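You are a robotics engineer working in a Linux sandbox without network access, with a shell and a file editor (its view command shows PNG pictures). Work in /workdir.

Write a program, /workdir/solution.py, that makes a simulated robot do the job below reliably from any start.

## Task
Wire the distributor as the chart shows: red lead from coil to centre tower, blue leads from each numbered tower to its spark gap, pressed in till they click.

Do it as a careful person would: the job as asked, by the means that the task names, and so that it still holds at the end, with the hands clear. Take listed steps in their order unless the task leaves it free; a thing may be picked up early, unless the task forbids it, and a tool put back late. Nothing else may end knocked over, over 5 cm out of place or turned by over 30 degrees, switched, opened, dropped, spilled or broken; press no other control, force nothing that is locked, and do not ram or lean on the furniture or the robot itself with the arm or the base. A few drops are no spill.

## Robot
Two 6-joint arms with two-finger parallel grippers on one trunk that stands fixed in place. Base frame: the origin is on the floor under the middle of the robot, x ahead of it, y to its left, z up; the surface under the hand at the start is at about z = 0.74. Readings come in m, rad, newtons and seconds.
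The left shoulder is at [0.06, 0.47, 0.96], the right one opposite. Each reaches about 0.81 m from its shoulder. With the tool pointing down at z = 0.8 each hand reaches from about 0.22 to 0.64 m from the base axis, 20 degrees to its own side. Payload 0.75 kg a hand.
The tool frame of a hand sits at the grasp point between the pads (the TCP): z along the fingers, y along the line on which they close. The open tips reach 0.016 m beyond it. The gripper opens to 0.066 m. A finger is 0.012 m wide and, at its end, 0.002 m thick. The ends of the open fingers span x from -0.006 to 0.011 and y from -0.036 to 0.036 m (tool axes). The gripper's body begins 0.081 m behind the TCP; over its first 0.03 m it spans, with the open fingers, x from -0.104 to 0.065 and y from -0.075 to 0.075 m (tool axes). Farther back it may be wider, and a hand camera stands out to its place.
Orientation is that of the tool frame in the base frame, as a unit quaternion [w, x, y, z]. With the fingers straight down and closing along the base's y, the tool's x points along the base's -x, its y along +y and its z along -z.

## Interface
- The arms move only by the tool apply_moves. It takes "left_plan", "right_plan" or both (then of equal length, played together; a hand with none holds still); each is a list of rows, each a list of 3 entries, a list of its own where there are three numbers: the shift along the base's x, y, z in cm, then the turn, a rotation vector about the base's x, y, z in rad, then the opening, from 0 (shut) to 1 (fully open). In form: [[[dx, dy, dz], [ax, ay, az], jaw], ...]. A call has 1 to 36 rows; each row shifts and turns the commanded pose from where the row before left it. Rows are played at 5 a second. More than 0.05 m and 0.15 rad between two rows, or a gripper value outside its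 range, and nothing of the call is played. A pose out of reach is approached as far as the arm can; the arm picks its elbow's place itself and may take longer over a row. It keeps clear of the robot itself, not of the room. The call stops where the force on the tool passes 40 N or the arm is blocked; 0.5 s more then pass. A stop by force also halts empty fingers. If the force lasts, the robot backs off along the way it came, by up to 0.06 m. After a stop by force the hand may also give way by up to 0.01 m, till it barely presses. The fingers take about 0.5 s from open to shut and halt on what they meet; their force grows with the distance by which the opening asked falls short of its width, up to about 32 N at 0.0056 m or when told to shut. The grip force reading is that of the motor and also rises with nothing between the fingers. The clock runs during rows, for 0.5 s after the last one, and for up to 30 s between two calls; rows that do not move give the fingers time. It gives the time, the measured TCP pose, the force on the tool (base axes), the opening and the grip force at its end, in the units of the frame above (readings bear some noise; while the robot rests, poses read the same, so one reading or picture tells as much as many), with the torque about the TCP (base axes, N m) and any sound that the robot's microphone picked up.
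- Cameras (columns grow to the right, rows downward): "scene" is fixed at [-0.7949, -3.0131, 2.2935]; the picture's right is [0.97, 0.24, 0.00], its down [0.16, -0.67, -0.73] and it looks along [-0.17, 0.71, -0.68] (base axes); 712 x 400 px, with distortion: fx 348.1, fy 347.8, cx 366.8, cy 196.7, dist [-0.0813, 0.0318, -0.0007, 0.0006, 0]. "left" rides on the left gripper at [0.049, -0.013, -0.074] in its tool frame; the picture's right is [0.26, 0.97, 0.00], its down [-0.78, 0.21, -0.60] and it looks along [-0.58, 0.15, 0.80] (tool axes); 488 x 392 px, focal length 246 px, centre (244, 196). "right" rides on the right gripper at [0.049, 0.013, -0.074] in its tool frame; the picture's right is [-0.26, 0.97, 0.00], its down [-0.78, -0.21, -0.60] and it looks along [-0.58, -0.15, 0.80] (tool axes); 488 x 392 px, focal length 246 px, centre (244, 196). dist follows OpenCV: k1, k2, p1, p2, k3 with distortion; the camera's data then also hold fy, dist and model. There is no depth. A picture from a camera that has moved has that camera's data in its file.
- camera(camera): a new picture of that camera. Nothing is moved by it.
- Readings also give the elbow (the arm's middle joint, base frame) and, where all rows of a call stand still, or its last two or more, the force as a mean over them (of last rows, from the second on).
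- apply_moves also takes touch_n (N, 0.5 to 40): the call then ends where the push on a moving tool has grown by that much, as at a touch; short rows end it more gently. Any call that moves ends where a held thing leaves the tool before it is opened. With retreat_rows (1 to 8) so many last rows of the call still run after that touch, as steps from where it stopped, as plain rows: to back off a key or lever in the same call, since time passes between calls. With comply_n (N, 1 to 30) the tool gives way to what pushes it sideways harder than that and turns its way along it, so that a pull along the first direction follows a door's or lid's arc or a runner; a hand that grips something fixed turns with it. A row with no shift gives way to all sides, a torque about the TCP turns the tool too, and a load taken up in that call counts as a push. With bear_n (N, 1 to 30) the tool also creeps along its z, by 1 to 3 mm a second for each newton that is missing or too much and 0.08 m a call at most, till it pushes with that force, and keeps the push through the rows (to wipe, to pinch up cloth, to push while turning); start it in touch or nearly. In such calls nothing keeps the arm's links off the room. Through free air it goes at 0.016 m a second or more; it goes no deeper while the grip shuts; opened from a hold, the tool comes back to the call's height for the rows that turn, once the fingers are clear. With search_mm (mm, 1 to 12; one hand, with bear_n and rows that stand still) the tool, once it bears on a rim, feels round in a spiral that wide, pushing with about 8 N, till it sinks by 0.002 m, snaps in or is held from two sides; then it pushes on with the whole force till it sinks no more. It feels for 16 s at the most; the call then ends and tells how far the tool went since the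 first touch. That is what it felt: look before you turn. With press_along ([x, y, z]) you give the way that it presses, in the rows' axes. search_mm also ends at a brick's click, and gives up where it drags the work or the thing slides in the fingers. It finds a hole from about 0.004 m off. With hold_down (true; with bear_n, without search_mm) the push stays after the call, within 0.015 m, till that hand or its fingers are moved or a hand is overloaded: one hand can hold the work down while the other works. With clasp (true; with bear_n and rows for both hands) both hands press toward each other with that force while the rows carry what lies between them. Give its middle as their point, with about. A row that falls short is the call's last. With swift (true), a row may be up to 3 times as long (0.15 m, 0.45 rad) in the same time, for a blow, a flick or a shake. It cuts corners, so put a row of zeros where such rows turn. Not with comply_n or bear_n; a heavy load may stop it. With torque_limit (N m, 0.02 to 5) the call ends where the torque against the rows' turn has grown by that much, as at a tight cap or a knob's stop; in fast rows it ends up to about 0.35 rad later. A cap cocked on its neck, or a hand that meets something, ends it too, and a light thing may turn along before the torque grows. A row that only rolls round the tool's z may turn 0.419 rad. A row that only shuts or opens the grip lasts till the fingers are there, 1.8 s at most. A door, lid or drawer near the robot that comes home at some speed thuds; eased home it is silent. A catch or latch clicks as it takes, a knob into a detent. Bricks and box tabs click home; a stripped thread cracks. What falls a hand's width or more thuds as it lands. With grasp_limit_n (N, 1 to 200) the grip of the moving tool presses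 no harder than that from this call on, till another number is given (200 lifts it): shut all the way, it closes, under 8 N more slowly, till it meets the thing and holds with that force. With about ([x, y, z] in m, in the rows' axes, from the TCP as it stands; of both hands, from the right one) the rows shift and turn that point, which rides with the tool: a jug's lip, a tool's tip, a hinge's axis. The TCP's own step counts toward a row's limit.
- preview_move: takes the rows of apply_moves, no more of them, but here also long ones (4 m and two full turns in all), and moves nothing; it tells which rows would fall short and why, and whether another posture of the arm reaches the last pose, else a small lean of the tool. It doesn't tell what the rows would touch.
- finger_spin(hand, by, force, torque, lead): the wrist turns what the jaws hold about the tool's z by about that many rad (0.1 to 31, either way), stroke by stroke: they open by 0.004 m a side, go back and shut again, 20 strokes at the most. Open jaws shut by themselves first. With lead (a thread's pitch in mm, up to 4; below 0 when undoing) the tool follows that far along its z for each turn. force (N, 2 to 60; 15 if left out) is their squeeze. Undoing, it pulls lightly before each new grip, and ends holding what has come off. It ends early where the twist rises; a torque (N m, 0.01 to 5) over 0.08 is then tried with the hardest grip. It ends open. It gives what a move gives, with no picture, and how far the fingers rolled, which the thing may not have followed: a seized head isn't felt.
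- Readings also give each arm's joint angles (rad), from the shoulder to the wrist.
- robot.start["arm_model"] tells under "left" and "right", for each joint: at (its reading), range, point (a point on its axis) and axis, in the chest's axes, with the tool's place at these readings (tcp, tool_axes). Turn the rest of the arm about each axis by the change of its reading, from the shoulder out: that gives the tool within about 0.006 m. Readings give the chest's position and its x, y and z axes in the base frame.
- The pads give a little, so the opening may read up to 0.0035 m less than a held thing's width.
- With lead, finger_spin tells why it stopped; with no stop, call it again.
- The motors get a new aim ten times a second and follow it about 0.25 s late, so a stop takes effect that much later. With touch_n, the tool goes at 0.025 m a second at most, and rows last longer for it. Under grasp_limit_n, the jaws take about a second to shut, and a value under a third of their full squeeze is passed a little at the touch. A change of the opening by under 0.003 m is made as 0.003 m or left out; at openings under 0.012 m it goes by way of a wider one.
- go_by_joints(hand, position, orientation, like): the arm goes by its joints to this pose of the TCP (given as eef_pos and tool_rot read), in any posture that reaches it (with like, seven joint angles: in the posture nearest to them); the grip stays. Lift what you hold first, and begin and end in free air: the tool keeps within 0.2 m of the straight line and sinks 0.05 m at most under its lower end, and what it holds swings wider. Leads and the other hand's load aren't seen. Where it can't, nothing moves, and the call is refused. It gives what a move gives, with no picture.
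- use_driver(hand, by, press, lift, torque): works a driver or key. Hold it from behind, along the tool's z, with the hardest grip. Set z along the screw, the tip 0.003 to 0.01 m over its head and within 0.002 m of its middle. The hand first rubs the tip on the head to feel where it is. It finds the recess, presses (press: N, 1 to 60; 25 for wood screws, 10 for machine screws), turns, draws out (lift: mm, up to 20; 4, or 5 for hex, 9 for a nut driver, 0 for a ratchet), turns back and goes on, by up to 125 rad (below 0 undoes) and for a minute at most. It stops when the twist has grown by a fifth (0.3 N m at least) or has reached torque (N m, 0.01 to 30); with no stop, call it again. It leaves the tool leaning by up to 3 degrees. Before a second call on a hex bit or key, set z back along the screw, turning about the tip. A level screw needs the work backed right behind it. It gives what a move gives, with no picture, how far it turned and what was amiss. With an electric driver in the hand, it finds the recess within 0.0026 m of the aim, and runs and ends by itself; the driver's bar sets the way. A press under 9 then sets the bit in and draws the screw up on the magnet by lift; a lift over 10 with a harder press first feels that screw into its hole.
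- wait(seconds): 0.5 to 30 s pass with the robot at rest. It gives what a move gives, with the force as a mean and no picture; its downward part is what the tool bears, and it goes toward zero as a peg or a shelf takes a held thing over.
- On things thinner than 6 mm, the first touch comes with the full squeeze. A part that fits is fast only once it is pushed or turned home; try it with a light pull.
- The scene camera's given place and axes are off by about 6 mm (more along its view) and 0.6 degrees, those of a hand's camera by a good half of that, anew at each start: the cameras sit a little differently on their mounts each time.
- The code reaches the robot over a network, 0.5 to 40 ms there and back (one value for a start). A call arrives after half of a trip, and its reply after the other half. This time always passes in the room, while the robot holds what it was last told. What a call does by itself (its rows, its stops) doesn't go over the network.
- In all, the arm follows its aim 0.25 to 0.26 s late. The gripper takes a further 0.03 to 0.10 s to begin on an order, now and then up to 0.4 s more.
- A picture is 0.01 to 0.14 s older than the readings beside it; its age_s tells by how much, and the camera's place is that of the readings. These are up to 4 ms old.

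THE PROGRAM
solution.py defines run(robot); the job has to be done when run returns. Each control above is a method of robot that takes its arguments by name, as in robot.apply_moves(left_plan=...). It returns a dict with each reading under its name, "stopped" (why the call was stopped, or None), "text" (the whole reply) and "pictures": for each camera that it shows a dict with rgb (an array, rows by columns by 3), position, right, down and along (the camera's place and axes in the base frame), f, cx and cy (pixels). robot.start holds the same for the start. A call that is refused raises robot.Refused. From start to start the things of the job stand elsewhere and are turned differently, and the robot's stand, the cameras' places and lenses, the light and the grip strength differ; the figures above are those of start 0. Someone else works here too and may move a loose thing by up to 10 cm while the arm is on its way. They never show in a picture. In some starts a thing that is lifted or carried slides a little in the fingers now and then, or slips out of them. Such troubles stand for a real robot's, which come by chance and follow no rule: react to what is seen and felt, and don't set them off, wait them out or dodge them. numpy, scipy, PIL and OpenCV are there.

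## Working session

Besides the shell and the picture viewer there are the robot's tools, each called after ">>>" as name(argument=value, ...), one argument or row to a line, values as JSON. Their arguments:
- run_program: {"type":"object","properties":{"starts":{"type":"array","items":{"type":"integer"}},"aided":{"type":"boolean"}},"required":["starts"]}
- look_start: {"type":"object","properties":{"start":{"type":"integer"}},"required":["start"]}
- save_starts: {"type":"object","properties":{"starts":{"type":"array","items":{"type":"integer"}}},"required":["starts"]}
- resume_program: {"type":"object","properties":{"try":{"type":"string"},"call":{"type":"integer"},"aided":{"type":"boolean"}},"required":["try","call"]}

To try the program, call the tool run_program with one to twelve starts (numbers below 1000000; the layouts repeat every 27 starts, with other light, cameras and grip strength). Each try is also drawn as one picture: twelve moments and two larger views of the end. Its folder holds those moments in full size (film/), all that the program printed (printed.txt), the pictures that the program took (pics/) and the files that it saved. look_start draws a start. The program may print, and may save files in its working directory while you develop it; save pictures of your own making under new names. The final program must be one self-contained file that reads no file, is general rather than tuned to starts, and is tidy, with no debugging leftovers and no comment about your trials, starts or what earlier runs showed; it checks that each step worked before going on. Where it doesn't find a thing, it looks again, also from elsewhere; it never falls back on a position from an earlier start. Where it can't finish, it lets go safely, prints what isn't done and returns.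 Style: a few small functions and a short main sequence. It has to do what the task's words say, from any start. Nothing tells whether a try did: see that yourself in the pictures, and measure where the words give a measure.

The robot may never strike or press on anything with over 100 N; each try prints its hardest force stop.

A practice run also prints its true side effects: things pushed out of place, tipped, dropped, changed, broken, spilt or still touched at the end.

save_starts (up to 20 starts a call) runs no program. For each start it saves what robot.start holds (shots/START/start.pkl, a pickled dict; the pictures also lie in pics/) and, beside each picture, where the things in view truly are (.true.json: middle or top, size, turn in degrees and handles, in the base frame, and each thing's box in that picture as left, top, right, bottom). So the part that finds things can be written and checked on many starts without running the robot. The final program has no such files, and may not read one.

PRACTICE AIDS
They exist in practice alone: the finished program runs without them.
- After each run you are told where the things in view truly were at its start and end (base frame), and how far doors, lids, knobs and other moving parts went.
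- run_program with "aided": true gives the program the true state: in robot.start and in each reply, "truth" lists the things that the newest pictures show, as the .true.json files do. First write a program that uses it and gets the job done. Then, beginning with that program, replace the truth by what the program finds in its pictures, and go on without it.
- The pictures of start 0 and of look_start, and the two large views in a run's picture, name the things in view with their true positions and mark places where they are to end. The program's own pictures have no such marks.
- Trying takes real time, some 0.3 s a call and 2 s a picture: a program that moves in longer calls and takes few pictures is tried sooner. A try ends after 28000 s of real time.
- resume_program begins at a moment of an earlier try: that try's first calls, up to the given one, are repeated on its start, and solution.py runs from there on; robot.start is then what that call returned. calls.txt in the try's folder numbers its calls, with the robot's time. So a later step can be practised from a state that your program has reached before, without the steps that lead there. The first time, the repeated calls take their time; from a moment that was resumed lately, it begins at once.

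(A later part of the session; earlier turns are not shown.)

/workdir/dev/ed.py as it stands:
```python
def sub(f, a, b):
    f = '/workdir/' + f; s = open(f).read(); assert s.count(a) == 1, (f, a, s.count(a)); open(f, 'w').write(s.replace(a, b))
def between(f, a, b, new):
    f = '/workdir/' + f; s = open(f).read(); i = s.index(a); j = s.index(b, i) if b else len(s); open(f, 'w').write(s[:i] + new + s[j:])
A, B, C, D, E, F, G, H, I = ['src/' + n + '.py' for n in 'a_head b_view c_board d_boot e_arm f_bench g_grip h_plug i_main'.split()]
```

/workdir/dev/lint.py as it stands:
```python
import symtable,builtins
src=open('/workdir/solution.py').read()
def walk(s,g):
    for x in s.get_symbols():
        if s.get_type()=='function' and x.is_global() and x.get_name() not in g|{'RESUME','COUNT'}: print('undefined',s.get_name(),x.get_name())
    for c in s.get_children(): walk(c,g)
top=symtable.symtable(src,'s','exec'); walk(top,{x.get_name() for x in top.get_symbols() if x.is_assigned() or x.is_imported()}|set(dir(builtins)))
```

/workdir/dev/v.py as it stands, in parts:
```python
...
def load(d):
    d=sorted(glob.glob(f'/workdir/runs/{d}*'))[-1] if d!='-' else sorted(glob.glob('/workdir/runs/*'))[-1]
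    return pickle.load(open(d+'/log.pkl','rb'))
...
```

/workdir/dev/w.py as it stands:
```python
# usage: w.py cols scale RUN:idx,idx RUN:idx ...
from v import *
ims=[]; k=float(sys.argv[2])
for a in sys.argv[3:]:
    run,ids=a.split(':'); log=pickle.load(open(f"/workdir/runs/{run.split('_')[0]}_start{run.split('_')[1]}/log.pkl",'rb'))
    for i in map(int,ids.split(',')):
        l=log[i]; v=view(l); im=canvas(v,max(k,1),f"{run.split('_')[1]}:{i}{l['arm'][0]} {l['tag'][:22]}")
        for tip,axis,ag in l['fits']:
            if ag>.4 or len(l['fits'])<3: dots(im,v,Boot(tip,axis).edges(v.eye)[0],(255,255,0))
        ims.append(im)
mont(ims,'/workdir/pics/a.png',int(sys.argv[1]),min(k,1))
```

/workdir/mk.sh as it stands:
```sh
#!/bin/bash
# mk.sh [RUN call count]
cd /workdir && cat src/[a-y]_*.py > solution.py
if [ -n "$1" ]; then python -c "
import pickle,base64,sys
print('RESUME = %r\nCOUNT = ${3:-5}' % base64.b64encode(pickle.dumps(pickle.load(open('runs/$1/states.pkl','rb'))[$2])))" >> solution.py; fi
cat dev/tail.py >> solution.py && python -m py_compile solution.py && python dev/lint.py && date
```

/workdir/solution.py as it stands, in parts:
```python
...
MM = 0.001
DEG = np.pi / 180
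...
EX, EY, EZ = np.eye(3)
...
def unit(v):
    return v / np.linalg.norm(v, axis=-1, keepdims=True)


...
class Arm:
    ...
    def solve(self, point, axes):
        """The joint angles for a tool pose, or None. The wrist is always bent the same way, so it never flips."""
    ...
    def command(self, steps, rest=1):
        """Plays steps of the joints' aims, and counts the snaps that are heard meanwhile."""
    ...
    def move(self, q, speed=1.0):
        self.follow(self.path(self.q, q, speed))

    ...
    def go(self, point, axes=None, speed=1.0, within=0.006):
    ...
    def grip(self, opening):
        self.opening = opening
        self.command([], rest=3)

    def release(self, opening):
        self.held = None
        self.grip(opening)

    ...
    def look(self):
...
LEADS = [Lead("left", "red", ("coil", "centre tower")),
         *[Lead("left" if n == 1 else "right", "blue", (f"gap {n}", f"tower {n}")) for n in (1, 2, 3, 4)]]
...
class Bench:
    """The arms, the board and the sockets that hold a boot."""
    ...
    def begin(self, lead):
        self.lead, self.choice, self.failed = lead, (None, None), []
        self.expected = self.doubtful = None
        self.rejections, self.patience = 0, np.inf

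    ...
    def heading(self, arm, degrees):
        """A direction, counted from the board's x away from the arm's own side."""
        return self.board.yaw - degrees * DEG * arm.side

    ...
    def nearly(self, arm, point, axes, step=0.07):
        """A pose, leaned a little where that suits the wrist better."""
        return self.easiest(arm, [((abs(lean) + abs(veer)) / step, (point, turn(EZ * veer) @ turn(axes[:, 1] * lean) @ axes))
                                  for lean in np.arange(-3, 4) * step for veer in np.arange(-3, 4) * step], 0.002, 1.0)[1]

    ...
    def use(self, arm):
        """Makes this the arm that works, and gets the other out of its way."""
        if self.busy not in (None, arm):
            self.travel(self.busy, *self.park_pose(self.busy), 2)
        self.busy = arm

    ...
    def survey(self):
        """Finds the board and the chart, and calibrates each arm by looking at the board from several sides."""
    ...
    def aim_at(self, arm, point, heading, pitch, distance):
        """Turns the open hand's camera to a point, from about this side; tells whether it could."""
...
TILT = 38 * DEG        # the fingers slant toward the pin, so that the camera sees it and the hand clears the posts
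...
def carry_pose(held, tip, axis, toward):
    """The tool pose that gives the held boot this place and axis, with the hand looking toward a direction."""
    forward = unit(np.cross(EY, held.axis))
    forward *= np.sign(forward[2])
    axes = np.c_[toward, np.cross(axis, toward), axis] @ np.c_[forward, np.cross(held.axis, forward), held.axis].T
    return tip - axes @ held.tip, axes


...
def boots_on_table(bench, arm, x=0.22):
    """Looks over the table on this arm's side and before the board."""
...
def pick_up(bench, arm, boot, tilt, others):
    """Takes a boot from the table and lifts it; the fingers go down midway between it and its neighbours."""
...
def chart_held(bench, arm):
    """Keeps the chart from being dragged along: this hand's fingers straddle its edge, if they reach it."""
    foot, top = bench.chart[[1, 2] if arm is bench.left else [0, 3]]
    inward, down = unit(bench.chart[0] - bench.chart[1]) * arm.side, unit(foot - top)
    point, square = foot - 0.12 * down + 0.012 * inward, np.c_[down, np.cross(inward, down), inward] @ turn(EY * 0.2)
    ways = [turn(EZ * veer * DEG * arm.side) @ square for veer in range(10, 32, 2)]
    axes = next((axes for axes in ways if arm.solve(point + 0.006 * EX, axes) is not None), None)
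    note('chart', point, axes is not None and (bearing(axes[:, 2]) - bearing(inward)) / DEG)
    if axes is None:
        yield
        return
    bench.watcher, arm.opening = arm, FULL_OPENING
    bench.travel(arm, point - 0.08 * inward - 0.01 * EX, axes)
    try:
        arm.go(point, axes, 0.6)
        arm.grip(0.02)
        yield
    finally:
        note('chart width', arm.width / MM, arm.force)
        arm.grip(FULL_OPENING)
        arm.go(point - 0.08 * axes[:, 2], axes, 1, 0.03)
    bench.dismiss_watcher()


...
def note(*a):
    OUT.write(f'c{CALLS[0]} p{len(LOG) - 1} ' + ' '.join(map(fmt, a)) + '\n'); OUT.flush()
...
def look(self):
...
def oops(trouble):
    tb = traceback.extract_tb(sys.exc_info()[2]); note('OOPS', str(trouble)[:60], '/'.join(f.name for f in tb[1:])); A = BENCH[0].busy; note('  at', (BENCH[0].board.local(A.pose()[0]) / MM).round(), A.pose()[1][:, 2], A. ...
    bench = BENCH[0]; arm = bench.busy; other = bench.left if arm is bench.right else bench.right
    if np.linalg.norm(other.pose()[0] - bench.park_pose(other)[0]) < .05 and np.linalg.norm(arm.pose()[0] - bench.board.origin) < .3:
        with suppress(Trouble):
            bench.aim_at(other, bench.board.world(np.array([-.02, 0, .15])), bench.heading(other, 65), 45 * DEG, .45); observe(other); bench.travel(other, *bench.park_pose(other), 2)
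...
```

>>> run_program(
  starts=[10,19,37,46],
  aided=true,
)

```text
start 10: the program ran to its end; ended at 183 s after 74 calls; force stops 1, the hardest at 49 N; side effects: wj lead a is still touched; wj lead b is still touched; picture: runs/035_start10/film.png
truly, at the start (base frame, m): red ignition lead middle [0.394, 0.331, 0.744]; lead boot middle [0.313, 0.385, 0.748], turned -128.0 degrees; lead boot middle [0.286, 0.35, 0.748], turned -127.0 degrees; blue ignition lead middle [0.515, 0.425, 0.745]; lead boot middle [0.397, 0.461, 0.748], turned -99.0 degrees; lead boot middle [0.392, 0.421, 0.749], turned -95.0 degrees; blue ignition lead middle [0.416, -0.067, 0.744]; lead boot middle [0.292, -0.049, 0.748], turned -84.0 degrees; lead boot middle [0.296, -0.093, 0.748], turned -84.0 degrees; blue ignition lead middle [0.514, -0.227, 0.744]; lead boot middle [0.392, -0.202, 0.748], turned -91.0 degrees; lead boot middle [0.391, -0.246, 0.748], turned -91.0 degrees; blue ignition lead middle [0.506, -0.315, 0.744]; lead boot middle [0.383, -0.296, 0.748], turned -89.0 degrees; lead boot middle [0.384, -0.34, 0.748], turned -89.0 degrees; wiring chart middle [0.674, 0.231, 0.874], turned -98.0 degrees
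truly, at the end (base frame, m): lead boot middle [0.262, 0.359, 0.748], turned -132.0 degrees; blue ignition lead middle [0.249, 0.47, 0.968]; lead boot middle [0.263, 0.472, 1.03], turned -108.0 degrees; lead boot middle [0.124, 0.537, 0.92], turned -177.0 degrees; blue ignition lead middle [0.416, -0.067, 0.744]; lead boot middle [0.292, -0.049, 0.748], turned -84.0 degrees; lead boot middle [0.296, -0.093, 0.748], turned -84.0 degrees; blue ignition lead middle [0.514, -0.227, 0.744]; lead boot middle [0.392, -0.202, 0.748], turned -91.0 degrees; lead boot middle [0.391, -0.246, 0.748], turned -91.0 degrees; blue ignition lead middle [0.506, -0.315, 0.744]; lead boot middle [0.383, -0.296, 0.748], turned -89.0 degrees; lead boot middle [0.384, -0.34, 0.748], turned -89.0 degrees; wiring chart middle [0.426, 0.488, 0.823], turned -28.0 degrees

start 19: the program ran to its end; ended at 257 s after 93 calls; force stops 0; side effects: none; picture: runs/035_start19/film.png
truly, at the start (base frame, m): red ignition lead middle [0.381, 0.114, 0.745]; lead boot middle [0.292, 0.13, 0.748], turned -109.0 degrees; lead boot middle [0.277, 0.088, 0.748], turned -107.0 degrees; blue ignition lead middle [0.489, 0.247, 0.747]; lead boot middle [0.404, 0.336, 0.749], turned -126.0 degrees; lead boot middle [0.376, 0.301, 0.749], turned -125.0 degrees; blue ignition lead middle [0.536, -0.348, 0.747]; lead boot middle [0.43, -0.289, 0.748], turned -111.0 degrees; lead boot middle [0.431, -0.291, 0.765], turned -128.0 degrees; blue ignition lead middle [0.486, -0.389, 0.746]; lead boot middle [0.362, -0.376, 0.748], turned -85.0 degrees; lead boot middle [0.367, -0.431, 0.748], turned -81.0 degrees; blue ignition lead middle [0.498, -0.467, 0.744]; lead boot middle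 [0.378, -0.499, 0.748], turned -65.0 degrees; lead boot middle [0.396, -0.539, 0.748], turned -65.0 degrees; wiring chart middle [0.664, 0.006, 0.874], turned -86.0 degrees
truly, at the end (base frame, m): red ignition lead middle [0.381, 0.114, 0.745]; lead boot middle [0.292, 0.13, 0.748], turned -109.0 degrees; lead boot middle [0.277, 0.088, 0.748], turned -107.0 degrees; blue ignition lead middle [0.327, 0.317, 0.761]; lead boot middle [0.267, 0.284, 0.761], turned -60.0 degrees; lead boot middle [0.184, 0.315, 0.748], turned -89.0 degrees; blue ignition lead middle [0.536, -0.348, 0.747]; lead boot middle [0.43, -0.289, 0.748], turned -111.0 degrees; blue ignition lead middle [0.486, -0.389, 0.746]; lead boot middle [0.362, -0.376, 0.748], turned -85.0 degrees; lead boot middle [0.367, -0.431, 0.748], turned -81.0 degrees; blue ignition lead middle [0.498, -0.467, 0.744]; lead boot middle [0.378, -0.499, 0.748], turned -65.0 degrees; lead boot middle [0.396, -0.539, 0.748], turned -65.0 degrees; wiring chart middle [0.603, 0.299, 0.874], turned -33.0 degrees

start 37: the program ran to its end; ended at 188 s after 72 calls; force stops 1, the hardest at 52 N; side effects: wj lead a is still touched; picture: runs/035_start37/film.png
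truly, at the start (base frame, m): red ignition lead middle [0.394, 0.331, 0.744]; lead boot middle [0.313, 0.385, 0.748], turned -128.0 degrees; lead boot middle [0.286, 0.35, 0.748], turned -127.0 degrees; blue ignition lead middle [0.515, 0.425, 0.745]; lead boot middle [0.397, 0.461, 0.748], turned -99.0 degrees; lead boot middle [0.392, 0.421, 0.749], turned -95.0 degrees; blue ignition lead middle [0.416, -0.067, 0.744]; lead boot middle [0.292, -0.049, 0.748], turned -84.0 degrees; lead boot middle [0.296, -0.093, 0.748], turned -84.0 degrees; blue ignition lead middle [0.514, -0.227, 0.744]; lead boot middle [0.392, -0.202, 0.748], turned -91.0 degrees; lead boot middle [0.391, -0.246, 0.748], turned -91.0 degrees; blue ignition lead middle [0.506, -0.315, 0.744]; lead boot middle [0.383, -0.296, 0.748], turned -89.0 degrees; lead boot middle [0.384, -0.34, 0.748], turned -89.0 degrees; wiring chart middle [0.674, 0.231, 0.874], turned -98.0 degrees
truly, at the end (base frame, m): red ignition lead middle [0.394, 0.331, 0.744]; lead boot middle [0.313, 0.385, 0.748], turned -128.0 degrees; lead boot middle [0.286, 0.35, 0.748], turned -127.0 degrees; blue ignition lead middle [0.324, 0.456, 0.966]; lead boot middle [0.26, 0.474, 1.023], turned -109.0 degrees; lead boot middle [0.235, 0.481, 0.863], turned -167.0 degrees; blue ignition lead middle [0.416, -0.067, 0.744]; lead boot middle [0.292, -0.049, 0.748], turned -84.0 degrees; lead boot middle [0.296, -0.093, 0.748], turned -84.0 degrees; blue ignition lead middle [0.514, -0.227, 0.744]; lead boot middle [0.392, -0.202, 0.748], turned -91.0 degrees; lead boot middle [0.391, -0.246, 0.748], turned -91.0 degrees; blue ignition lead middle [0.506, -0.315, 0.744]; lead boot middle [0.383, -0.296, 0.748], turned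 -89.0 degrees; lead boot middle [0.384, -0.34, 0.748], turned -89.0 degrees; wiring chart middle [0.558, 0.472, 0.816], turned -28.0 degrees

start 46: the program ran to its end; ended at 155 s after 61 calls; force stops 0; side effects: wj lead a is still touched; wj lead b is still touched; picture: runs/035_start46/film.png
truly, at the start (base frame, m): red ignition lead middle [0.381, 0.114, 0.745]; lead boot middle [0.292, 0.13, 0.748], turned -109.0 degrees; lead boot middle [0.277, 0.088, 0.748], turned -107.0 degrees; blue ignition lead middle [0.489, 0.247, 0.747]; lead boot middle [0.404, 0.336, 0.749], turned -126.0 degrees; lead boot middle [0.376, 0.301, 0.749], turned -125.0 degrees; blue ignition lead middle [0.536, -0.348, 0.747]; lead boot middle [0.43, -0.289, 0.748], turned -111.0 degrees; lead boot middle [0.431, -0.291, 0.765], turned -128.0 degrees; blue ignition lead middle [0.486, -0.389, 0.746]; lead boot middle [0.362, -0.376, 0.748], turned -85.0 degrees; lead boot middle [0.367, -0.431, 0.748], turned -81.0 degrees; blue ignition lead middle [0.498, -0.467, 0.744]; lead boot middle [0.378, -0.499, 0.748], turned -65.0 degrees; lead boot middle [0.396, -0.539, 0.748], turned -65.0 degrees; wiring chart middle [0.664, 0.006, 0.874], turned -86.0 degrees
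truly, at the end (base frame, m): red ignition lead middle [0.381, 0.114, 0.745]; blue ignition lead middle [0.306, 0.426, 0.933]; lead boot middle [0.261, 0.466, 1.02], turned -97.0 degrees; lead boot middle [0.19, 0.42, 0.802], turned -42.0 degrees; blue ignition lead middle [0.536, -0.348, 0.747]; lead boot middle [0.43, -0.289, 0.748], turned -111.0 degrees; blue ignition lead middle [0.486, -0.389, 0.746]; lead boot middle [0.362, -0.376, 0.748], turned -85.0 degrees; lead boot middle [0.367, -0.431, 0.748], turned -81.0 degrees; blue ignition lead middle [0.498, -0.467, 0.744]; lead boot middle [0.378, -0.499, 0.748], turned -65.0 degrees; lead boot middle [0.396, -0.539, 0.748], turned -65.0 degrees; wiring chart middle [0.545, 0.247, 0.946], turned -68.0 degrees
```

```bash
cd /workdir/dev && cat > ch.py <<'EOF'
import pickle,glob,numpy as np,sys,subprocess
for d in sorted(glob.glob(f'../runs/{sys.argv[1]}_start*')):
    log=pickle.load(open(d+'/log.pkl','rb')); last=None; print('##',d[-2:],end=' ')
    for i,l in enumerate(log):
        for t in l['truth'] or []:
            if 'chart' in t['name']:
                c=np.array(t['centre'])
                if last is None: c0,y0,last=c,t['yaw'],c
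                if np.linalg.norm(c-last)>.002: print(f"p{i}",((c-c0)*1000).round().astype(int).tolist(),int(t['yaw']-y0),t['tilt'],end='; '); last=c
    print(); print(subprocess.getoutput(f"grep -E 'chart|drawn|chosen|OOPS|free|!!|EXC' {d}/notes.txt | cut -d' ' -f2- | sed 's/  */ /g' | cut -c1-90 | head -{sys.argv[2] if len(sys.argv)>2 else 9} | tr '\\n' ';'"))
EOF
python ch.py 035; python w.py 3 1 035_10:15,16 035_19:16,17 035_37:16 035_46:17
```

```text
## 10 p15 [3, 1, 1] 0 1; p16 [-44, 103, 0] 35 1; p17 [-11, 164, 28] 36 27; p18 [-57, 220, -58] 74 99; p20 [-161, 231, -17] 80 99; p21 [-202, 220, -16] 80 99; p22 [-189, 212, -13] 81 98; p23 [-199, 219, -13] 75 98; 
p11 chosen blue [0.404 0.458 0.747] 38;p14 chart [0.618 0.038 0.847] False;p14 drawn [-2.9 0.1 -1. ];p15 drawn [ 4.4 -0.7 -3.6];p23 free [ 107. -102. -163.] [-0.34 0.6 0.72];p23 !! False (stopped in row 10 (left hand): the force on the tool passed its limit at 49 ;p23 OOPS the left arm did not get through its move (stopped in row 10 put_down/travel/foll;
## 19 p17 [-36, 76, 6] 34 5; p18 [-31, 71, 36] 39 11; p19 [-25, 81, 68] 48 22; p20 [-25, 86, 72] 51 24; p21 [-34, 99, 70] 53 23; p22 [-47, 92, 110] 49 47; p23 [-56, 90, 110] 53 47; p24 [-56, 92, 110] 55 47; p25 [-58, 99, 111] 58 48; p26 [-62, 106, 111] 61 48; 
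p12 chosen blue [0.402 0.334 0.747] 38;p15 chart [ 0.636 -0.192 0.847] -8.53;p15 drawn [-0.3 0.6 0.5];p16 drawn [ 3.2 -1.6 -2. ];p17 chart width 20.00 [-4.4 -1. 2.6];p26 free [ -24. -92. -228.] [0.24 0.48 0.84];p26 !! False (heard: thud);
## 37 p15 [-43, 101, 0] 35 1; p16 [-14, 157, 27] 36 24; p17 [-45, 216, -58] 74 99; p18 [-48, 214, -58] 75 99; 
p10 chosen blue [0.399 0.458 0.747] 38;p13 chart [0.613 0.039 0.847] -22.53;p13 drawn [-0.5 -0.2 -2.9];p14 drawn [ 5.1 -0.6 -3.1];p15 chart width 19.80 [-4. -2.9 2.7];p19 free [-29. -43. -82.] [-0.07 0.77 0.64];p19 !! False (stopped in row 14 (left hand): the force on the tool passed its limit at 52 ;p19 OOPS the left arm did not get through its move (stopped in row 14 put_down/go/move/fol;
## 46 
p12 chosen blue [0.399 0.339 0.747] 38;p15 chart [ 0.64 -0.186 0.847] -10.53;p15 drawn [-3.1 4. 3.6];p16 chart width 20.30 [-3.7 -0.5 2.4];p16 OOPS something is in the left hand's way fetch/pick_up/lift_lead/go;Traceback (most recent call last):
  File "/workdir/dev/w.py", line 7, in <module>
    l=log[i]; v=view(l); im=canvas(v,max(k,1),f"{run.split('_')[1]}:{i}{l['arm'][0]} {l['tag'][:22]}")
      ~~~^^^
IndexError: list index out of range
```

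View /workdir/pics/a.png

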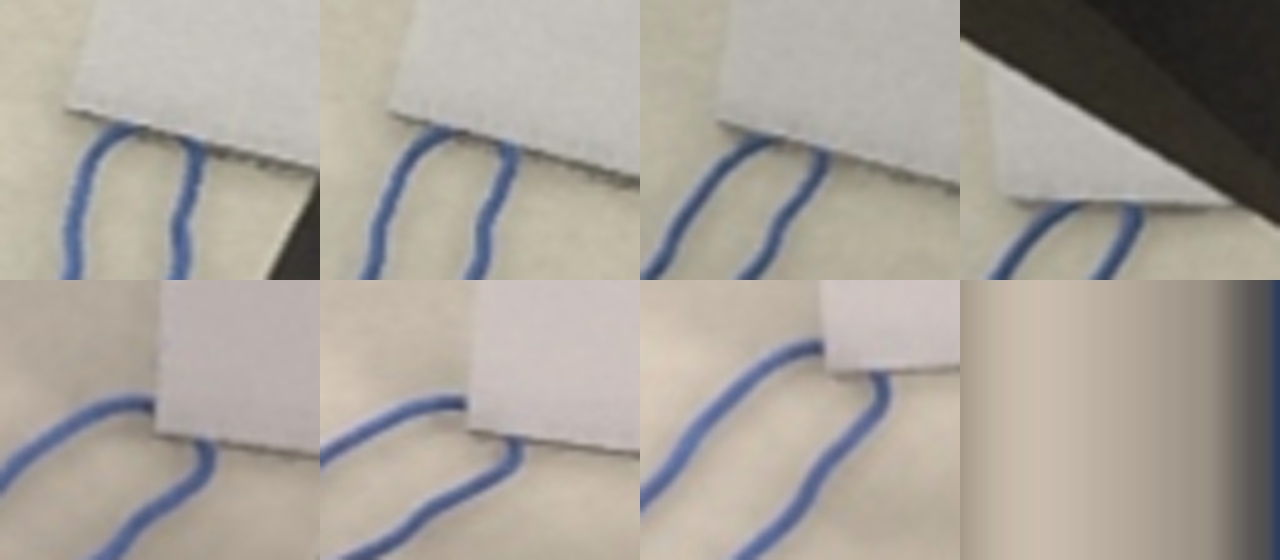

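```bash
cd /workdir/dev && grep -A1 OOPS ../runs/035_start46/notes.txt | cut -c1-200; python w.py 3 1 035_10:17,20,23 035_19:18,22,25 035_37:15,16,19
```

```text
c56 p16 OOPS something is in the left hand's way fetch/pick_up/lift_lead/go
c56 p16   at [-138.  269.   38.] [-0.561 -0.164 -0.811] [-0.6  0.6  1.8 -0.5  1.2 -0.4] [34.7 -6.2 -0.8] [-0.08 -0.4   0.02]
```

View /workdir/pics/a.png

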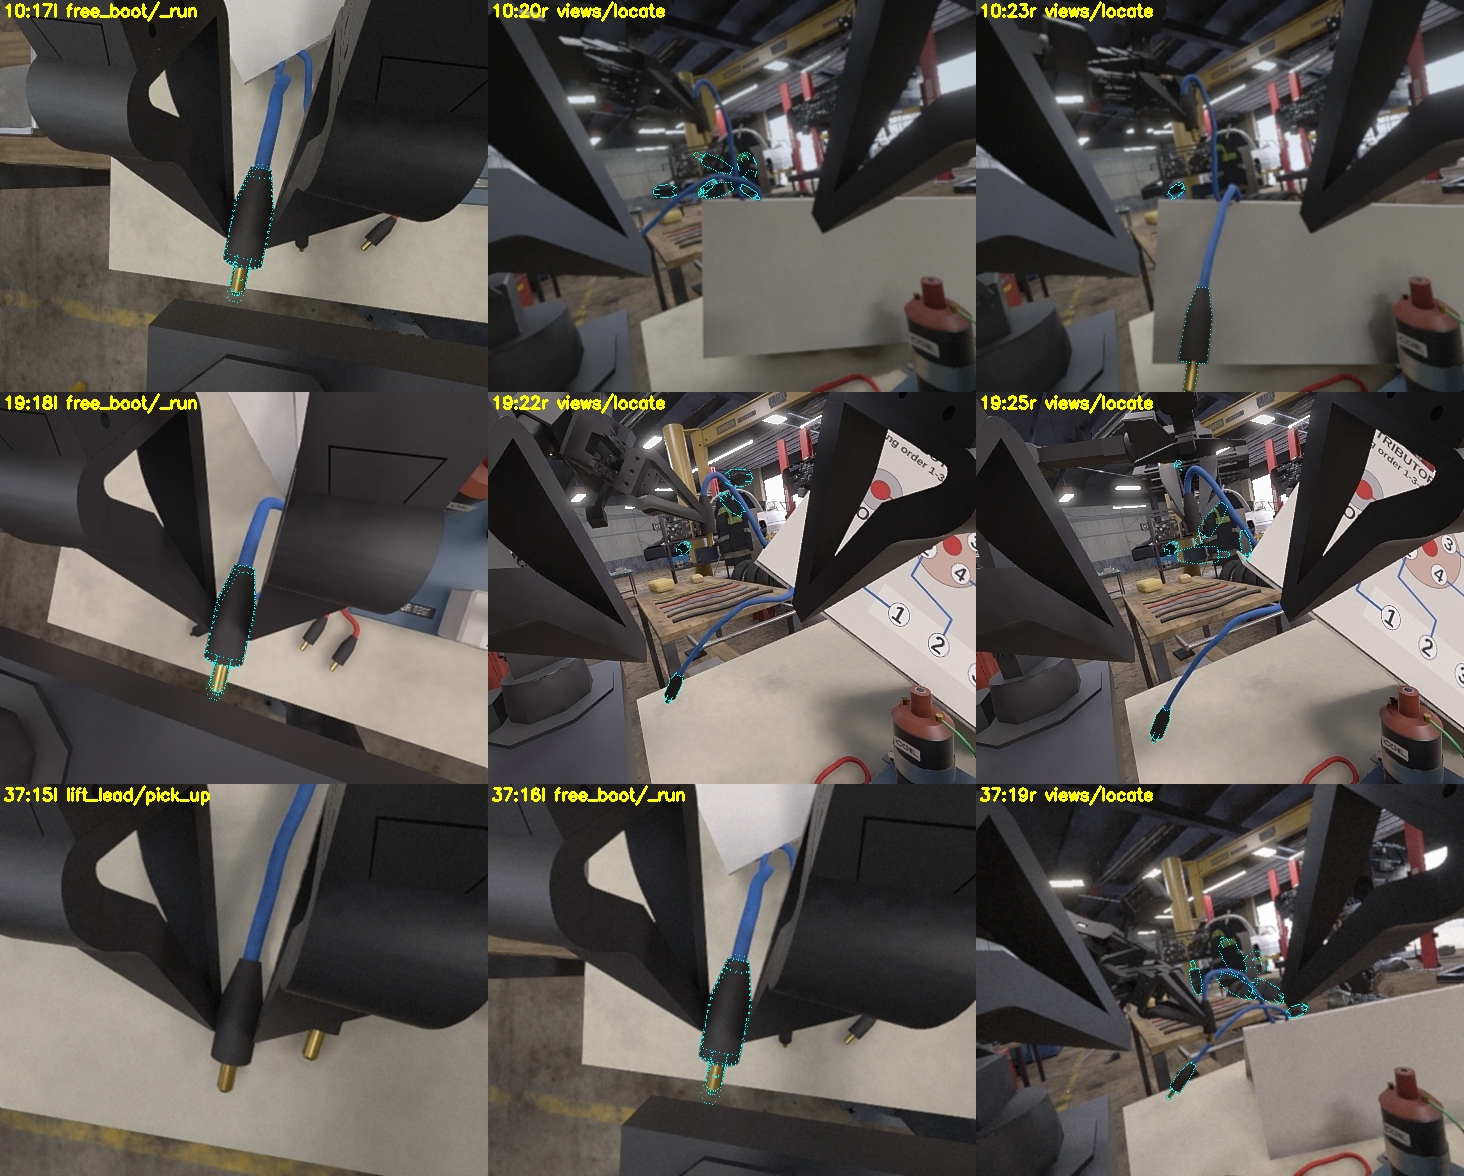

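```bash
cd /workdir/dev && cat > exp.py <<'EOF'
def seen_chart(arm):
    arm.look(); C=[t for t in TRUTH[0] if 'chart' in t['name']]
    return (np.array(C[0]['centre'])*1000).round().astype(int).tolist()+[int(C[0]['yaw']),C[0]['tilt']] if C else None
def lift_lead(bench, arm, boot):
    point, axes = arm.pose(); along = unit(bench.chart[1] - bench.chart[0]); out = np.cross(EZ, along); R = bench.right
    loop = bench.chart[1] - 0.025 * along
    way = dict(side=unit(along + 0.25 * out + 0.08 * EZ), up=unit(EZ + 0.3 * out), slant=unit(EZ + along + .3 * out))[VAR[1]]
    def pose(w, d): return bench.nearly(arm, *carry_pose(arm.held, loop + d * w, -w, unit(np.cross(w, np.cross(w, EZ)))))
    for share in (.25, .5, .75, 1): arm.go(*pose(unit(share * way - (1 - share) * boot.axis + .1 * EZ * (share < 1)), .215), .6, .02)
    def pull():
        for d in np.arange(.23, .32, .015):
            arm.move(arm.solve(*pose(way, d)), .4); arm.command([], 10); note('drawn', round(d / MM), round(arm.force @ -way), seen_chart(R))
            if np.linalg.norm(arm.force) > 24: break
        arm.command([], 70); note('drawn wait', round(arm.force @ -way), seen_chart(R)); arm.look()
        arm.go(*pose(way, .23), .5, 1)
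    if VAR[1] == 'side':
        with chart_held(bench, R):
            R.grip(0); pull()
    else:
        bench.aim_at(R, loop, bench.heading(R, 60), 25 * DEG, .55); pull()
    note('drawn end', seen_chart(R)); arm.release(.03); arm.go(*bench.nearly(arm, arm.pose()[0] + .06 * EZ, arm.pose()[1]))
def _run(robot):
    global VAR
    bench = Bench(robot); bench.survey(); bench.begin(LEADS[1]); arm = bench.left
    k = int(abs(bench.board.yaw) * 1e7) % 6; VAR = [(1, 'side'), (-1, 'side'), (1, 'side'), (-1, 'up'), (-1, 'slant'), (1, 'slant')][k]; note('chosen', VAR)
    try:
        bench.use(arm); boots = boots_on_table(bench, arm); boot = max([b for b in boots if b.colour == 'blue'], key=lambda b: b.tip[1] * VAR[0] - 9 * (b.tip[1] < .2))
        pick_up(bench, arm, boot, TILT, boots)
    except Trouble as t: oops(t)
    bench.aim_at(arm, bench.chart[1], bench.heading(arm, 20), 10 * DEG, .33); arm.look()
EOF
python - <<'EOF'
from ed import *
sub(G,"for veer in range(10, 32, 2)]","for veer in range(10, 38, 2)]")
sub(G,"foot - 0.12 * down + 0.012 * inward","foot - 0.125 * down + 0.01 * inward")
sub(G,"arm.solve(point + 0.006 * EX, axes)","arm.solve(point + 0.002 * EX, axes)")
EOF
cd .. && ./mk.sh && cat dev/exp.py >> solution.py
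```

```text
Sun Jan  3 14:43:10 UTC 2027
```

>>> run_program(
  starts=[10,37,64,91,118,19,46,73,100],
  aided=true,
)

```text
start 10: the program ran to its end; ended at 169 s after 71 calls; force stops 0; side effects: none; picture: runs/036_start10/film.png
truly, at the start (base frame, m): red ignition lead middle [0.394, 0.331, 0.744]; lead boot middle [0.313, 0.385, 0.748], turned -128.0 degrees; lead boot middle [0.286, 0.35, 0.748], turned -127.0 degrees; blue ignition lead middle [0.515, 0.425, 0.745]; lead boot middle [0.397, 0.461, 0.748], turned -99.0 degrees; lead boot middle [0.392, 0.421, 0.749], turned -95.0 degrees; blue ignition lead middle [0.416, -0.067, 0.744]; lead boot middle [0.292, -0.049, 0.748], turned -84.0 degrees; lead boot middle [0.296, -0.093, 0.748], turned -84.0 degrees; blue ignition lead middle [0.514, -0.227, 0.744]; lead boot middle [0.392, -0.202, 0.748], turned -91.0 degrees; lead boot middle [0.391, -0.246, 0.748], turned -91.0 degrees; blue ignition lead middle [0.506, -0.315, 0.744]; lead boot middle [0.383, -0.296, 0.748], turned -89.0 degrees; lead boot middle [0.384, -0.34, 0.748], turned -89.0 degrees; wiring chart middle [0.674, 0.231, 0.874], turned -98.0 degrees
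truly, at the end (base frame, m): red ignition lead middle [0.394, 0.331, 0.744]; lead boot middle [0.313, 0.385, 0.748], turned -128.0 degrees; lead boot middle [0.286, 0.35, 0.748], turned -127.0 degrees; blue ignition lead middle [0.565, 0.474, 0.747]; lead boot middle [0.421, 0.486, 0.749], turned -113.0 degrees; lead boot middle [0.593, 0.615, 0.75], turned 174.0 degrees; blue ignition lead middle [0.416, -0.067, 0.744]; lead boot middle [0.292, -0.049, 0.748], turned -84.0 degrees; lead boot middle [0.296, -0.093, 0.748], turned -84.0 degrees; blue ignition lead middle [0.514, -0.227, 0.744]; lead boot middle [0.392, -0.202, 0.748], turned -91.0 degrees; lead boot middle [0.391, -0.246, 0.748], turned -91.0 degrees; blue ignition lead middle [0.506, -0.315, 0.744]; lead boot middle [0.383, -0.296, 0.748], turned -89.0 degrees; lead boot middle [0.384, -0.34, 0.748], turned -89.0 degrees; wiring chart middle [0.691, 0.256, 0.874], turned -101.0 degrees

start 37: the program ran to its end; ended at 173 s after 77 calls; force stops 0; side effects: none; picture: runs/036_start37/film.png
truly, at the start (base frame, m): red ignition lead middle [0.394, 0.331, 0.744]; lead boot middle [0.313, 0.385, 0.748], turned -128.0 degrees; lead boot middle [0.286, 0.35, 0.748], turned -127.0 degrees; blue ignition lead middle [0.515, 0.425, 0.745]; lead boot middle [0.397, 0.461, 0.748], turned -99.0 degrees; lead boot middle [0.392, 0.421, 0.749], turned -95.0 degrees; blue ignition lead middle [0.416, -0.067, 0.744]; lead boot middle [0.292, -0.049, 0.748], turned -84.0 degrees; lead boot middle [0.296, -0.093, 0.748], turned -84.0 degrees; blue ignition lead middle [0.514, -0.227, 0.744]; lead boot middle [0.392, -0.202, 0.748], turned -91.0 degrees; lead boot middle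 [0.391, -0.246, 0.748], turned -91.0 degrees; blue ignition lead middle [0.506, -0.315, 0.744]; lead boot middle [0.383, -0.296, 0.748], turned -89.0 degrees; lead boot middle [0.384, -0.34, 0.748], turned -89.0 degrees; wiring chart middle [0.674, 0.231, 0.874], turned -98.0 degrees
truly, at the end (base frame, m): red ignition lead middle [0.394, 0.331, 0.744]; lead boot middle [0.313, 0.385, 0.748], turned -128.0 degrees; lead boot middle [0.286, 0.35, 0.748], turned -127.0 degrees; blue ignition lead middle [0.527, 0.52, 0.748]; lead boot middle [0.42, 0.595, 0.749], turned -117.0 degrees; lead boot middle [0.403, 0.471, 0.749], turned -70.0 degrees; blue ignition lead middle [0.416, -0.067, 0.744]; lead boot middle [0.292, -0.049, 0.748], turned -84.0 degrees; lead boot middle [0.296, -0.093, 0.748], turned -84.0 degrees; blue ignition lead middle [0.514, -0.227, 0.744]; lead boot middle [0.392, -0.202, 0.748], turned -91.0 degrees; lead boot middle [0.391, -0.246, 0.748], turned -91.0 degrees; blue ignition lead middle [0.506, -0.315, 0.744]; lead boot middle [0.383, -0.296, 0.748], turned -89.0 degrees; lead boot middle [0.384, -0.34, 0.748], turned -89.0 degrees; wiring chart middle [0.668, 0.326, 0.879], turned -103.0 degrees

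start 64: the program ran to its end; ended at 201 s after 85 calls; force stops 0; side effects: none; picture: runs/036_start64/film.png
truly, at the start (base frame, m): red ignition lead middle [0.394, 0.331, 0.744]; lead boot middle [0.313, 0.385, 0.748], turned -128.0 degrees; lead boot middle [0.286, 0.35, 0.748], turned -127.0 degrees; blue ignition lead middle [0.515, 0.425, 0.745]; lead boot middle [0.397, 0.461, 0.748], turned -99.0 degrees; lead boot middle [0.392, 0.421, 0.749], turned -95.0 degrees; blue ignition lead middle [0.416, -0.067, 0.744]; lead boot middle [0.292, -0.049, 0.748], turned -84.0 degrees; lead boot middle [0.296, -0.093, 0.748], turned -84.0 degrees; blue ignition lead middle [0.514, -0.227, 0.744]; lead boot middle [0.392, -0.202, 0.748], turned -91.0 degrees; lead boot middle [0.391, -0.246, 0.748], turned -91.0 degrees; blue ignition lead middle [0.506, -0.315, 0.744]; lead boot middle [0.383, -0.296, 0.748], turned -89.0 degrees; lead boot middle [0.384, -0.34, 0.748], turned -89.0 degrees
truly, at the end (base frame, m): red ignition lead middle [0.394, 0.331, 0.744]; lead boot middle [0.313, 0.385, 0.748], turned -128.0 degrees; lead boot middle [0.286, 0.35, 0.748], turned -127.0 degrees; blue ignition lead middle [0.525, 0.502, 0.745]; lead boot middle [0.57, 0.645, 0.749], turned 177.0 degrees; lead boot middle [0.398, 0.569, 0.748], turned -132.0 degrees; blue ignition lead middle [0.416, -0.067, 0.744]; lead boot middle [0.292, -0.049, 0.748], turned -84.0 degrees; lead boot middle [0.296, -0.093, 0.748], turned -84.0 degrees; blue ignition lead middle [0.514, -0.227, 0.744]; lead boot middle [0.392, -0.202, 0.748], turned -91.0 degrees; lead boot middle [0.391, -0.246, 0.748], turned -91.0 degrees; blue ignition lead middle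 [0.506, -0.315, 0.744]; lead boot middle [0.383, -0.296, 0.748], turned -89.0 degrees; lead boot middle [0.384, -0.34, 0.748], turned -89.0 degrees; wiring chart middle [0.746, 0.2, 0.873], turned -119.0 degrees

start 91: the program ran to its end; ended at 122 s after 51 calls; force stops 0; side effects: none; picture: runs/036_start91/film.png
truly, at the start (base frame, m): red ignition lead middle [0.394, 0.331, 0.744]; lead boot middle [0.313, 0.385, 0.748], turned -128.0 degrees; lead boot middle [0.286, 0.35, 0.748], turned -127.0 degrees; blue ignition lead middle [0.515, 0.425, 0.745]; lead boot middle [0.397, 0.461, 0.748], turned -99.0 degrees; lead boot middle [0.392, 0.421, 0.749], turned -95.0 degrees; blue ignition lead middle [0.416, -0.067, 0.744]; lead boot middle [0.292, -0.049, 0.748], turned -84.0 degrees; lead boot middle [0.296, -0.093, 0.748], turned -84.0 degrees; blue ignition lead middle [0.514, -0.227, 0.744]; lead boot middle [0.392, -0.202, 0.748], turned -91.0 degrees; lead boot middle [0.391, -0.246, 0.748], turned -91.0 degrees; blue ignition lead middle [0.506, -0.315, 0.744]; lead boot middle [0.383, -0.296, 0.748], turned -89.0 degrees; lead boot middle [0.384, -0.34, 0.748], turned -89.0 degrees; wiring chart middle [0.674, 0.231, 0.874], turned -98.0 degrees
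truly, at the end (base frame, m): red ignition lead middle [0.394, 0.331, 0.744]; lead boot middle [0.313, 0.385, 0.748], turned -128.0 degrees; lead boot middle [0.286, 0.35, 0.748], turned -127.0 degrees; blue ignition lead middle [0.559, 0.471, 0.747]; lead boot middle [0.418, 0.486, 0.749], turned -111.0 degrees; lead boot middle [0.578, 0.608, 0.75], turned 176.0 degrees; blue ignition lead middle [0.416, -0.067, 0.744]; lead boot middle [0.292, -0.049, 0.748], turned -84.0 degrees; lead boot middle [0.296, -0.093, 0.748], turned -84.0 degrees; blue ignition lead middle [0.514, -0.227, 0.744]; lead boot middle [0.392, -0.202, 0.748], turned -91.0 degrees; lead boot middle [0.391, -0.246, 0.748], turned -91.0 degrees; blue ignition lead middle [0.506, -0.315, 0.744]; lead boot middle [0.383, -0.296, 0.748], turned -89.0 degrees; lead boot middle [0.384, -0.34, 0.748], turned -89.0 degrees; wiring chart middle [0.682, 0.247, 0.875], turned -102.0 degrees

start 118: the program ran to its end; ended at 173 s after 76 calls; force stops 0; side effects: none; picture: runs/036_start118/film.png
truly, at the start (base frame, m): red ignition lead middle [0.394, 0.331, 0.744]; lead boot middle [0.313, 0.385, 0.748], turned -128.0 degrees; lead boot middle [0.286, 0.35, 0.748], turned -127.0 degrees; blue ignition lead middle [0.515, 0.425, 0.745]; lead boot middle [0.397, 0.461, 0.748], turned -99.0 degrees; lead boot middle [0.392, 0.421, 0.749], turned -95.0 degrees; blue ignition lead middle [0.416, -0.067, 0.744]; lead boot middle [0.292, -0.049, 0.748], turned -84.0 degrees; lead boot middle [0.296, -0.093, 0.748], turned -84.0 degrees; blue ignition lead middle [0.514, -0.227, 0.744]; lead boot middle [0.392, -0.202, 0.748], turned -91.0 degrees; lead boot middle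 [0.391, -0.246, 0.748], turned -91.0 degrees; blue ignition lead middle [0.506, -0.315, 0.744]; lead boot middle [0.383, -0.296, 0.748], turned -89.0 degrees
truly, at the end (base frame, m): red ignition lead middle [0.394, 0.331, 0.744]; lead boot middle [0.313, 0.385, 0.748], turned -128.0 degrees; blue ignition lead middle [0.547, 0.558, 0.748]; lead boot middle [0.437, 0.456, 0.749], turned -52.0 degrees; lead boot middle [0.491, 0.696, 0.75], turned -150.0 degrees; blue ignition lead middle [0.416, -0.067, 0.744]; blue ignition lead middle [0.514, -0.227, 0.744]; blue ignition lead middle [0.506, -0.315, 0.744]; wiring chart middle [0.675, 0.37, 0.879], turned -104.0 degrees

start 19: the program ran to its end; ended at 189 s after 88 calls; force stops 0; side effects: none; picture: runs/036_start19/film.png
truly, at the start (base frame, m): red ignition lead middle [0.381, 0.114, 0.745]; lead boot middle [0.292, 0.13, 0.748], turned -109.0 degrees; lead boot middle [0.277, 0.088, 0.748], turned -107.0 degrees; blue ignition lead middle [0.489, 0.247, 0.747]; lead boot middle [0.404, 0.336, 0.749], turned -126.0 degrees; lead boot middle [0.376, 0.301, 0.749], turned -125.0 degrees; blue ignition lead middle [0.536, -0.348, 0.747]; lead boot middle [0.43, -0.289, 0.748], turned -111.0 degrees; lead boot middle [0.431, -0.291, 0.765], turned -128.0 degrees; blue ignition lead middle [0.486, -0.389, 0.746]; lead boot middle [0.362, -0.376, 0.748], turned -85.0 degrees; lead boot middle [0.367, -0.431, 0.748], turned -81.0 degrees; blue ignition lead middle [0.498, -0.467, 0.744]; lead boot middle [0.378, -0.499, 0.748], turned -65.0 degrees; lead boot middle [0.396, -0.539, 0.748], turned -65.0 degrees; wiring chart middle [0.664, 0.006, 0.874], turned -86.0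 degrees
truly, at the end (base frame, m): red ignition lead middle [0.381, 0.114, 0.745]; lead boot middle [0.292, 0.13, 0.748], turned -109.0 degrees; lead boot middle [0.277, 0.088, 0.748], turned -107.0 degrees; blue ignition lead middle [0.501, 0.282, 0.744]; lead boot middle [0.505, 0.416, 0.748], turned -170.0 degrees; lead boot middle [0.394, 0.363, 0.748], turned -137.0 degrees; blue ignition lead middle [0.536, -0.348, 0.747]; lead boot middle [0.43, -0.289, 0.748], turned -111.0 degrees; lead boot middle [0.431, -0.291, 0.765], turned -128.0 degrees; blue ignition lead middle [0.486, -0.389, 0.746]; lead boot middle [0.362, -0.376, 0.748], turned -85.0 degrees; lead boot middle [0.367, -0.431, 0.748], turned -81.0 degrees; blue ignition lead middle [0.498, -0.467, 0.744]; lead boot middle [0.378, -0.499, 0.748], turned -65.0 degrees; lead boot middle [0.396, -0.539, 0.748], turned -65.0 degrees; wiring chart middle [0.688, -0.023, 0.873], turned -94.0 degrees

start 46: the program ran to its end; ended at 119 s after 53 calls; force stops 0; side effects: none; picture: runs/036_start46/film.png
truly, at the start (base frame, m): red ignition lead middle [0.381, 0.114, 0.745]; lead boot middle [0.292, 0.13, 0.748], turned -109.0 degrees; lead boot middle [0.277, 0.088, 0.748], turned -107.0 degrees; blue ignition lead middle [0.489, 0.247, 0.747]; lead boot middle [0.404, 0.336, 0.749], turned -126.0 degrees; lead boot middle [0.376, 0.301, 0.749], turned -125.0 degrees; blue ignition lead middle [0.536, -0.348, 0.747]; lead boot middle [0.43, -0.289, 0.748], turned -111.0 degrees; lead boot middle [0.431, -0.291, 0.765], turned -128.0 degrees; blue ignition lead middle [0.486, -0.389, 0.746]; lead boot middle [0.362, -0.376, 0.748], turned -85.0 degrees;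 lead boot middle [0.367, -0.431, 0.748], turned -81.0 degrees; blue ignition lead middle [0.498, -0.467, 0.744]; lead boot middle [0.378, -0.499, 0.748], turned -65.0 degrees; lead boot middle [0.396, -0.539, 0.748], turned -65.0 degrees; wiring chart middle [0.664, 0.006, 0.874], turned -86.0 degrees
truly, at the end (base frame, m): red ignition lead middle [0.381, 0.114, 0.745]; blue ignition lead middle [0.506, 0.25, 0.751]; lead boot middle [0.446, 0.353, 0.75], turned -134.0 degrees; blue ignition lead middle [0.536, -0.348, 0.747]; lead boot middle [0.43, -0.289, 0.748], turned -111.0 degrees; blue ignition lead middle [0.486, -0.389, 0.746]; lead boot middle [0.362, -0.376, 0.748], turned -85.0 degrees; lead boot middle [0.367, -0.431, 0.748], turned -81.0 degrees; blue ignition lead middle [0.498, -0.467, 0.744]; lead boot middle [0.378, -0.499, 0.748], turned -65.0 degrees; lead boot middle [0.396, -0.539, 0.748], turned -65.0 degrees; wiring chart middle [0.67, -0.011, 0.874], turned -86.0 degrees

start 73: the program ran to its end; ended at 186 s after 87 calls; force stops 0; side effects: none; picture: runs/036_start73/film.png
truly, at the start (base frame, m): red ignition lead middle [0.381, 0.114, 0.745]; lead boot middle [0.292, 0.13, 0.748], turned -109.0 degrees; lead boot middle [0.277, 0.088, 0.748], turned -107.0 degrees; blue ignition lead middle [0.489, 0.247, 0.747]; lead boot middle [0.404, 0.336, 0.749], turned -126.0 degrees; lead boot middle [0.376, 0.301, 0.749], turned -125.0 degrees; blue ignition lead middle [0.536, -0.348, 0.747]; lead boot middle [0.43, -0.289, 0.748], turned -111.0 degrees; lead boot middle [0.431, -0.291, 0.765], turned -128.0 degrees; blue ignition lead middle [0.486, -0.389, 0.746]; lead boot middle [0.362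, -0.376, 0.748], turned -85.0 degrees; lead boot middle [0.367, -0.431, 0.748], turned -81.0 degrees; blue ignition lead middle [0.498, -0.467, 0.744]; lead boot middle [0.378, -0.499, 0.748], turned -65.0 degrees; lead boot middle [0.396, -0.539, 0.748], turned -65.0 degrees; wiring chart middle [0.664, 0.006, 0.874], turned -86.0 degrees
truly, at the end (base frame, m): red ignition lead middle [0.381, 0.114, 0.745]; lead boot middle [0.292, 0.13, 0.748], turned -109.0 degrees; lead boot middle [0.277, 0.088, 0.748], turned -107.0 degrees; blue ignition lead middle [0.554, 0.29, 0.749]; lead boot middle [0.481, 0.371, 0.749], turned -128.0 degrees; lead boot middle [0.507, 0.411, 0.75], turned -160.0 degrees; blue ignition lead middle [0.536, -0.348, 0.747]; lead boot middle [0.43, -0.289, 0.748], turned -111.0 degrees; lead boot middle [0.431, -0.291, 0.765], turned -128.0 degrees; blue ignition lead middle [0.486, -0.389, 0.746]; lead boot middle [0.362, -0.376, 0.748], turned -85.0 degrees; lead boot middle [0.367, -0.431, 0.748], turned -81.0 degrees; blue ignition lead middle [0.498, -0.467, 0.744]; lead boot middle [0.378, -0.499, 0.748], turned -65.0 degrees; lead boot middle [0.396, -0.539, 0.748], turned -65.0 degrees; wiring chart middle [0.671, 0.006, 0.874], turned -92.0 degrees

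start 100: the program ran to its end; ended at 118 s after 51 calls; force stops 0; side effects: none; picture: runs/036_start100/film.png
truly, at the start (base frame, m): red ignition lead middle [0.381, 0.114, 0.745]; lead boot middle [0.292, 0.13, 0.748], turned -109.0 degrees; lead boot middle [0.277, 0.088, 0.748], turned -107.0 degrees; blue ignition lead middle [0.489, 0.247, 0.747]; lead boot middle [0.404, 0.336, 0.749], turned -126.0 degrees; lead boot middle [0.376, 0.301, 0.749], turned -125.0 degrees; blue ignition lead middle [0.536, -0.348, 0.747]; lead boot middle [0.43, -0.289, 0.748], turned -111.0 degrees; lead boot middle [0.431, -0.291, 0.765], turned -128.0 degrees; blue ignition lead middle [0.486, -0.389, 0.746]; lead boot middle [0.362, -0.376, 0.748], turned -85.0 degrees; lead boot middle [0.367, -0.431, 0.748], turned -81.0 degrees; blue ignition lead middle [0.498, -0.467, 0.744]; lead boot middle [0.378, -0.499, 0.748], turned -65.0 degrees; lead boot middle [0.396, -0.539, 0.748], turned -65.0 degrees; wiring chart middle [0.664, 0.006, 0.874], turned -86.0 degrees
truly, at the end (base frame, m): red ignition lead middle [0.381, 0.114, 0.745]; lead boot middle [0.292, 0.13, 0.748], turned -109.0 degrees; lead boot middle [0.277, 0.088, 0.748], turned -107.0 degrees; blue ignition lead middle [0.51, 0.251, 0.751]; lead boot middle [0.463, 0.363, 0.75], turned -140.0 degrees; lead boot middle [0.381, 0.303, 0.749], turned -116.0 degrees; blue ignition lead middle [0.536, -0.348, 0.747]; lead boot middle [0.431, -0.291, 0.765], turned -128.0 degrees; blue ignition lead middle [0.486, -0.389, 0.746]; lead boot middle [0.362, -0.376, 0.748], turned -85.0 degrees; lead boot middle [0.367, -0.431, 0.748], turned -81.0 degrees; blue ignition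 lead middle [0.498, -0.467, 0.744]; lead boot middle [0.378, -0.499, 0.748], turned -65.0 degrees; lead boot middle [0.396, -0.539, 0.748], turned -65.0 degrees; wiring chart middle [0.67, -0.013, 0.874], turned -86.0 degrees
```

```bash
cd /workdir/dev; for s in 10 37 64 91 118 19 46 73 100; do echo "## $s"; grep -E 'chart|drawn|chosen|OOPS|EXC' ../runs/036_start$s/notes.txt | cut -d' ' -f3- | sed 's/  */ /g; s/drawn //; s/, / /g' | cut -c1-90 | tr '\n' ';'; echo; done
```

```text
## 10
chosen (-1 side);chart [0.62 0.035 0.851] -22.53;230 4 (689 250 875 -100 1);wait 3 (689 250 875 -100 1);chart width 5.40 [-1.6 -1.6 2.6];end (692 253 875 -101 2);
## 37
chosen (1 slant);230 3 (690 231 874 -102 1);245 5 (689 240 874 -103 1);260 5 (683 265 873 -103 0);275 5 (683 282 876 -103 2);290 -1 (676 317 880 -103 4);305 4 (674 322 879 -103 4);wait 4 (674 322 879 -103 4);end (668 327 879 -103 2);
## 64
chosen (1 side);chart [0.621 0.036 0.851] -24.53;230 3 (692 231 874 -103 1);245 4 (697 234 874 -106 1);260 8 (694 237 875 -106 1);275 1 (746 201 873 -119 0);290 0 (746 201 873 -119 0);305 0 (746 201 873 -119 0);wait 0 (746 201 873 -119 0);chart width 9.50 [-4.8 -2.9 2.8];end None;OOPS the left arm did not get through its move (fell short) pick_up/lift_lead/release/grip;
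## 91
chosen (-1 side);OOPS something is in the left hand's way pick_up/lift_lead/go;
## 118
chosen (-1 slant);230 2 (683 253 873 -103 0);245 4 (684 274 874 -104 1);260 5 (684 302 874 -103 1);275 0 (683 329 877 -103 2);290 4 (683 336 876 -103 2);305 3 (682 366 880 -104 5);wait 4 (682 366 880 -104 5);end (673 372 879 -104 2);
## 19
chosen (1 side);chart [ 0.637 -0.191 0.851] -8.53;230 6 (679 -18 876 -91 1);245 8 (677 -12 876 -92 1);260 9 (669 -1 876 -91 1);275 10 (662 8 876 -90 1);290 11 (656 15 875 -89 1);305 13 (648 25 875 -88 1);wait 13 (648 25 875 -88 1);chart width 4.80 [-7.9 -0.1 3.6];end None;
## 46
chosen (1 slant);OOPS the left arm can't reach [0.49 0.3 0.86] pick_up/lift_lead/go;
## 73
chosen (-1 side);chart [ 0.639 -0.195 0.851] -8.53;230 6 (680 -11 876 -92 1);245 8 (676 -3 876 -92 1);260 9 (668 8 876 -91 1);275 12 (660 18 876 -90 1);290 13 (651 27 877 -89 1);305 14 (646 35 880 -89 2);wait 14 (646 35 880 -89 2);chart width 3.80 [-1.5 -1.8 1.7];end (671 6 874 -92 1);
## 100
chosen (1 slant);OOPS the left arm can't reach [0.49 0.3 0.86] pick_up/lift_lead/go;
```

```bash
cd /workdir/dev && python w.py 3 1 036_19:-1,-3 036_73:-1 036_64:-1 036_10:-1 036_37:-1; tail -4 ../runs/036_start19/notes.txt | cut -c1-150; grep -A1 OOPS ../runs/036_start91/notes.txt | cut -c1-200
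```

```text
c77 p22 drawn wait 13 (648 25 875 -88 1)
c79 p23 chart width 4.80 [-7.9 -0.1  3.6]
c81 p23   way 12 -10.82
c83 p24 drawn end None
c48 p14 OOPS something is in the left hand's way pick_up/lift_lead/go
c48 p14   at [166. 454.  42.] [ 0.108  0.823 -0.558] [-0.08  0.97  1.27  1.11  1.18  1.04] [-12.6  -2.9  21.7] [-3.3  0.4 -1.4]
```

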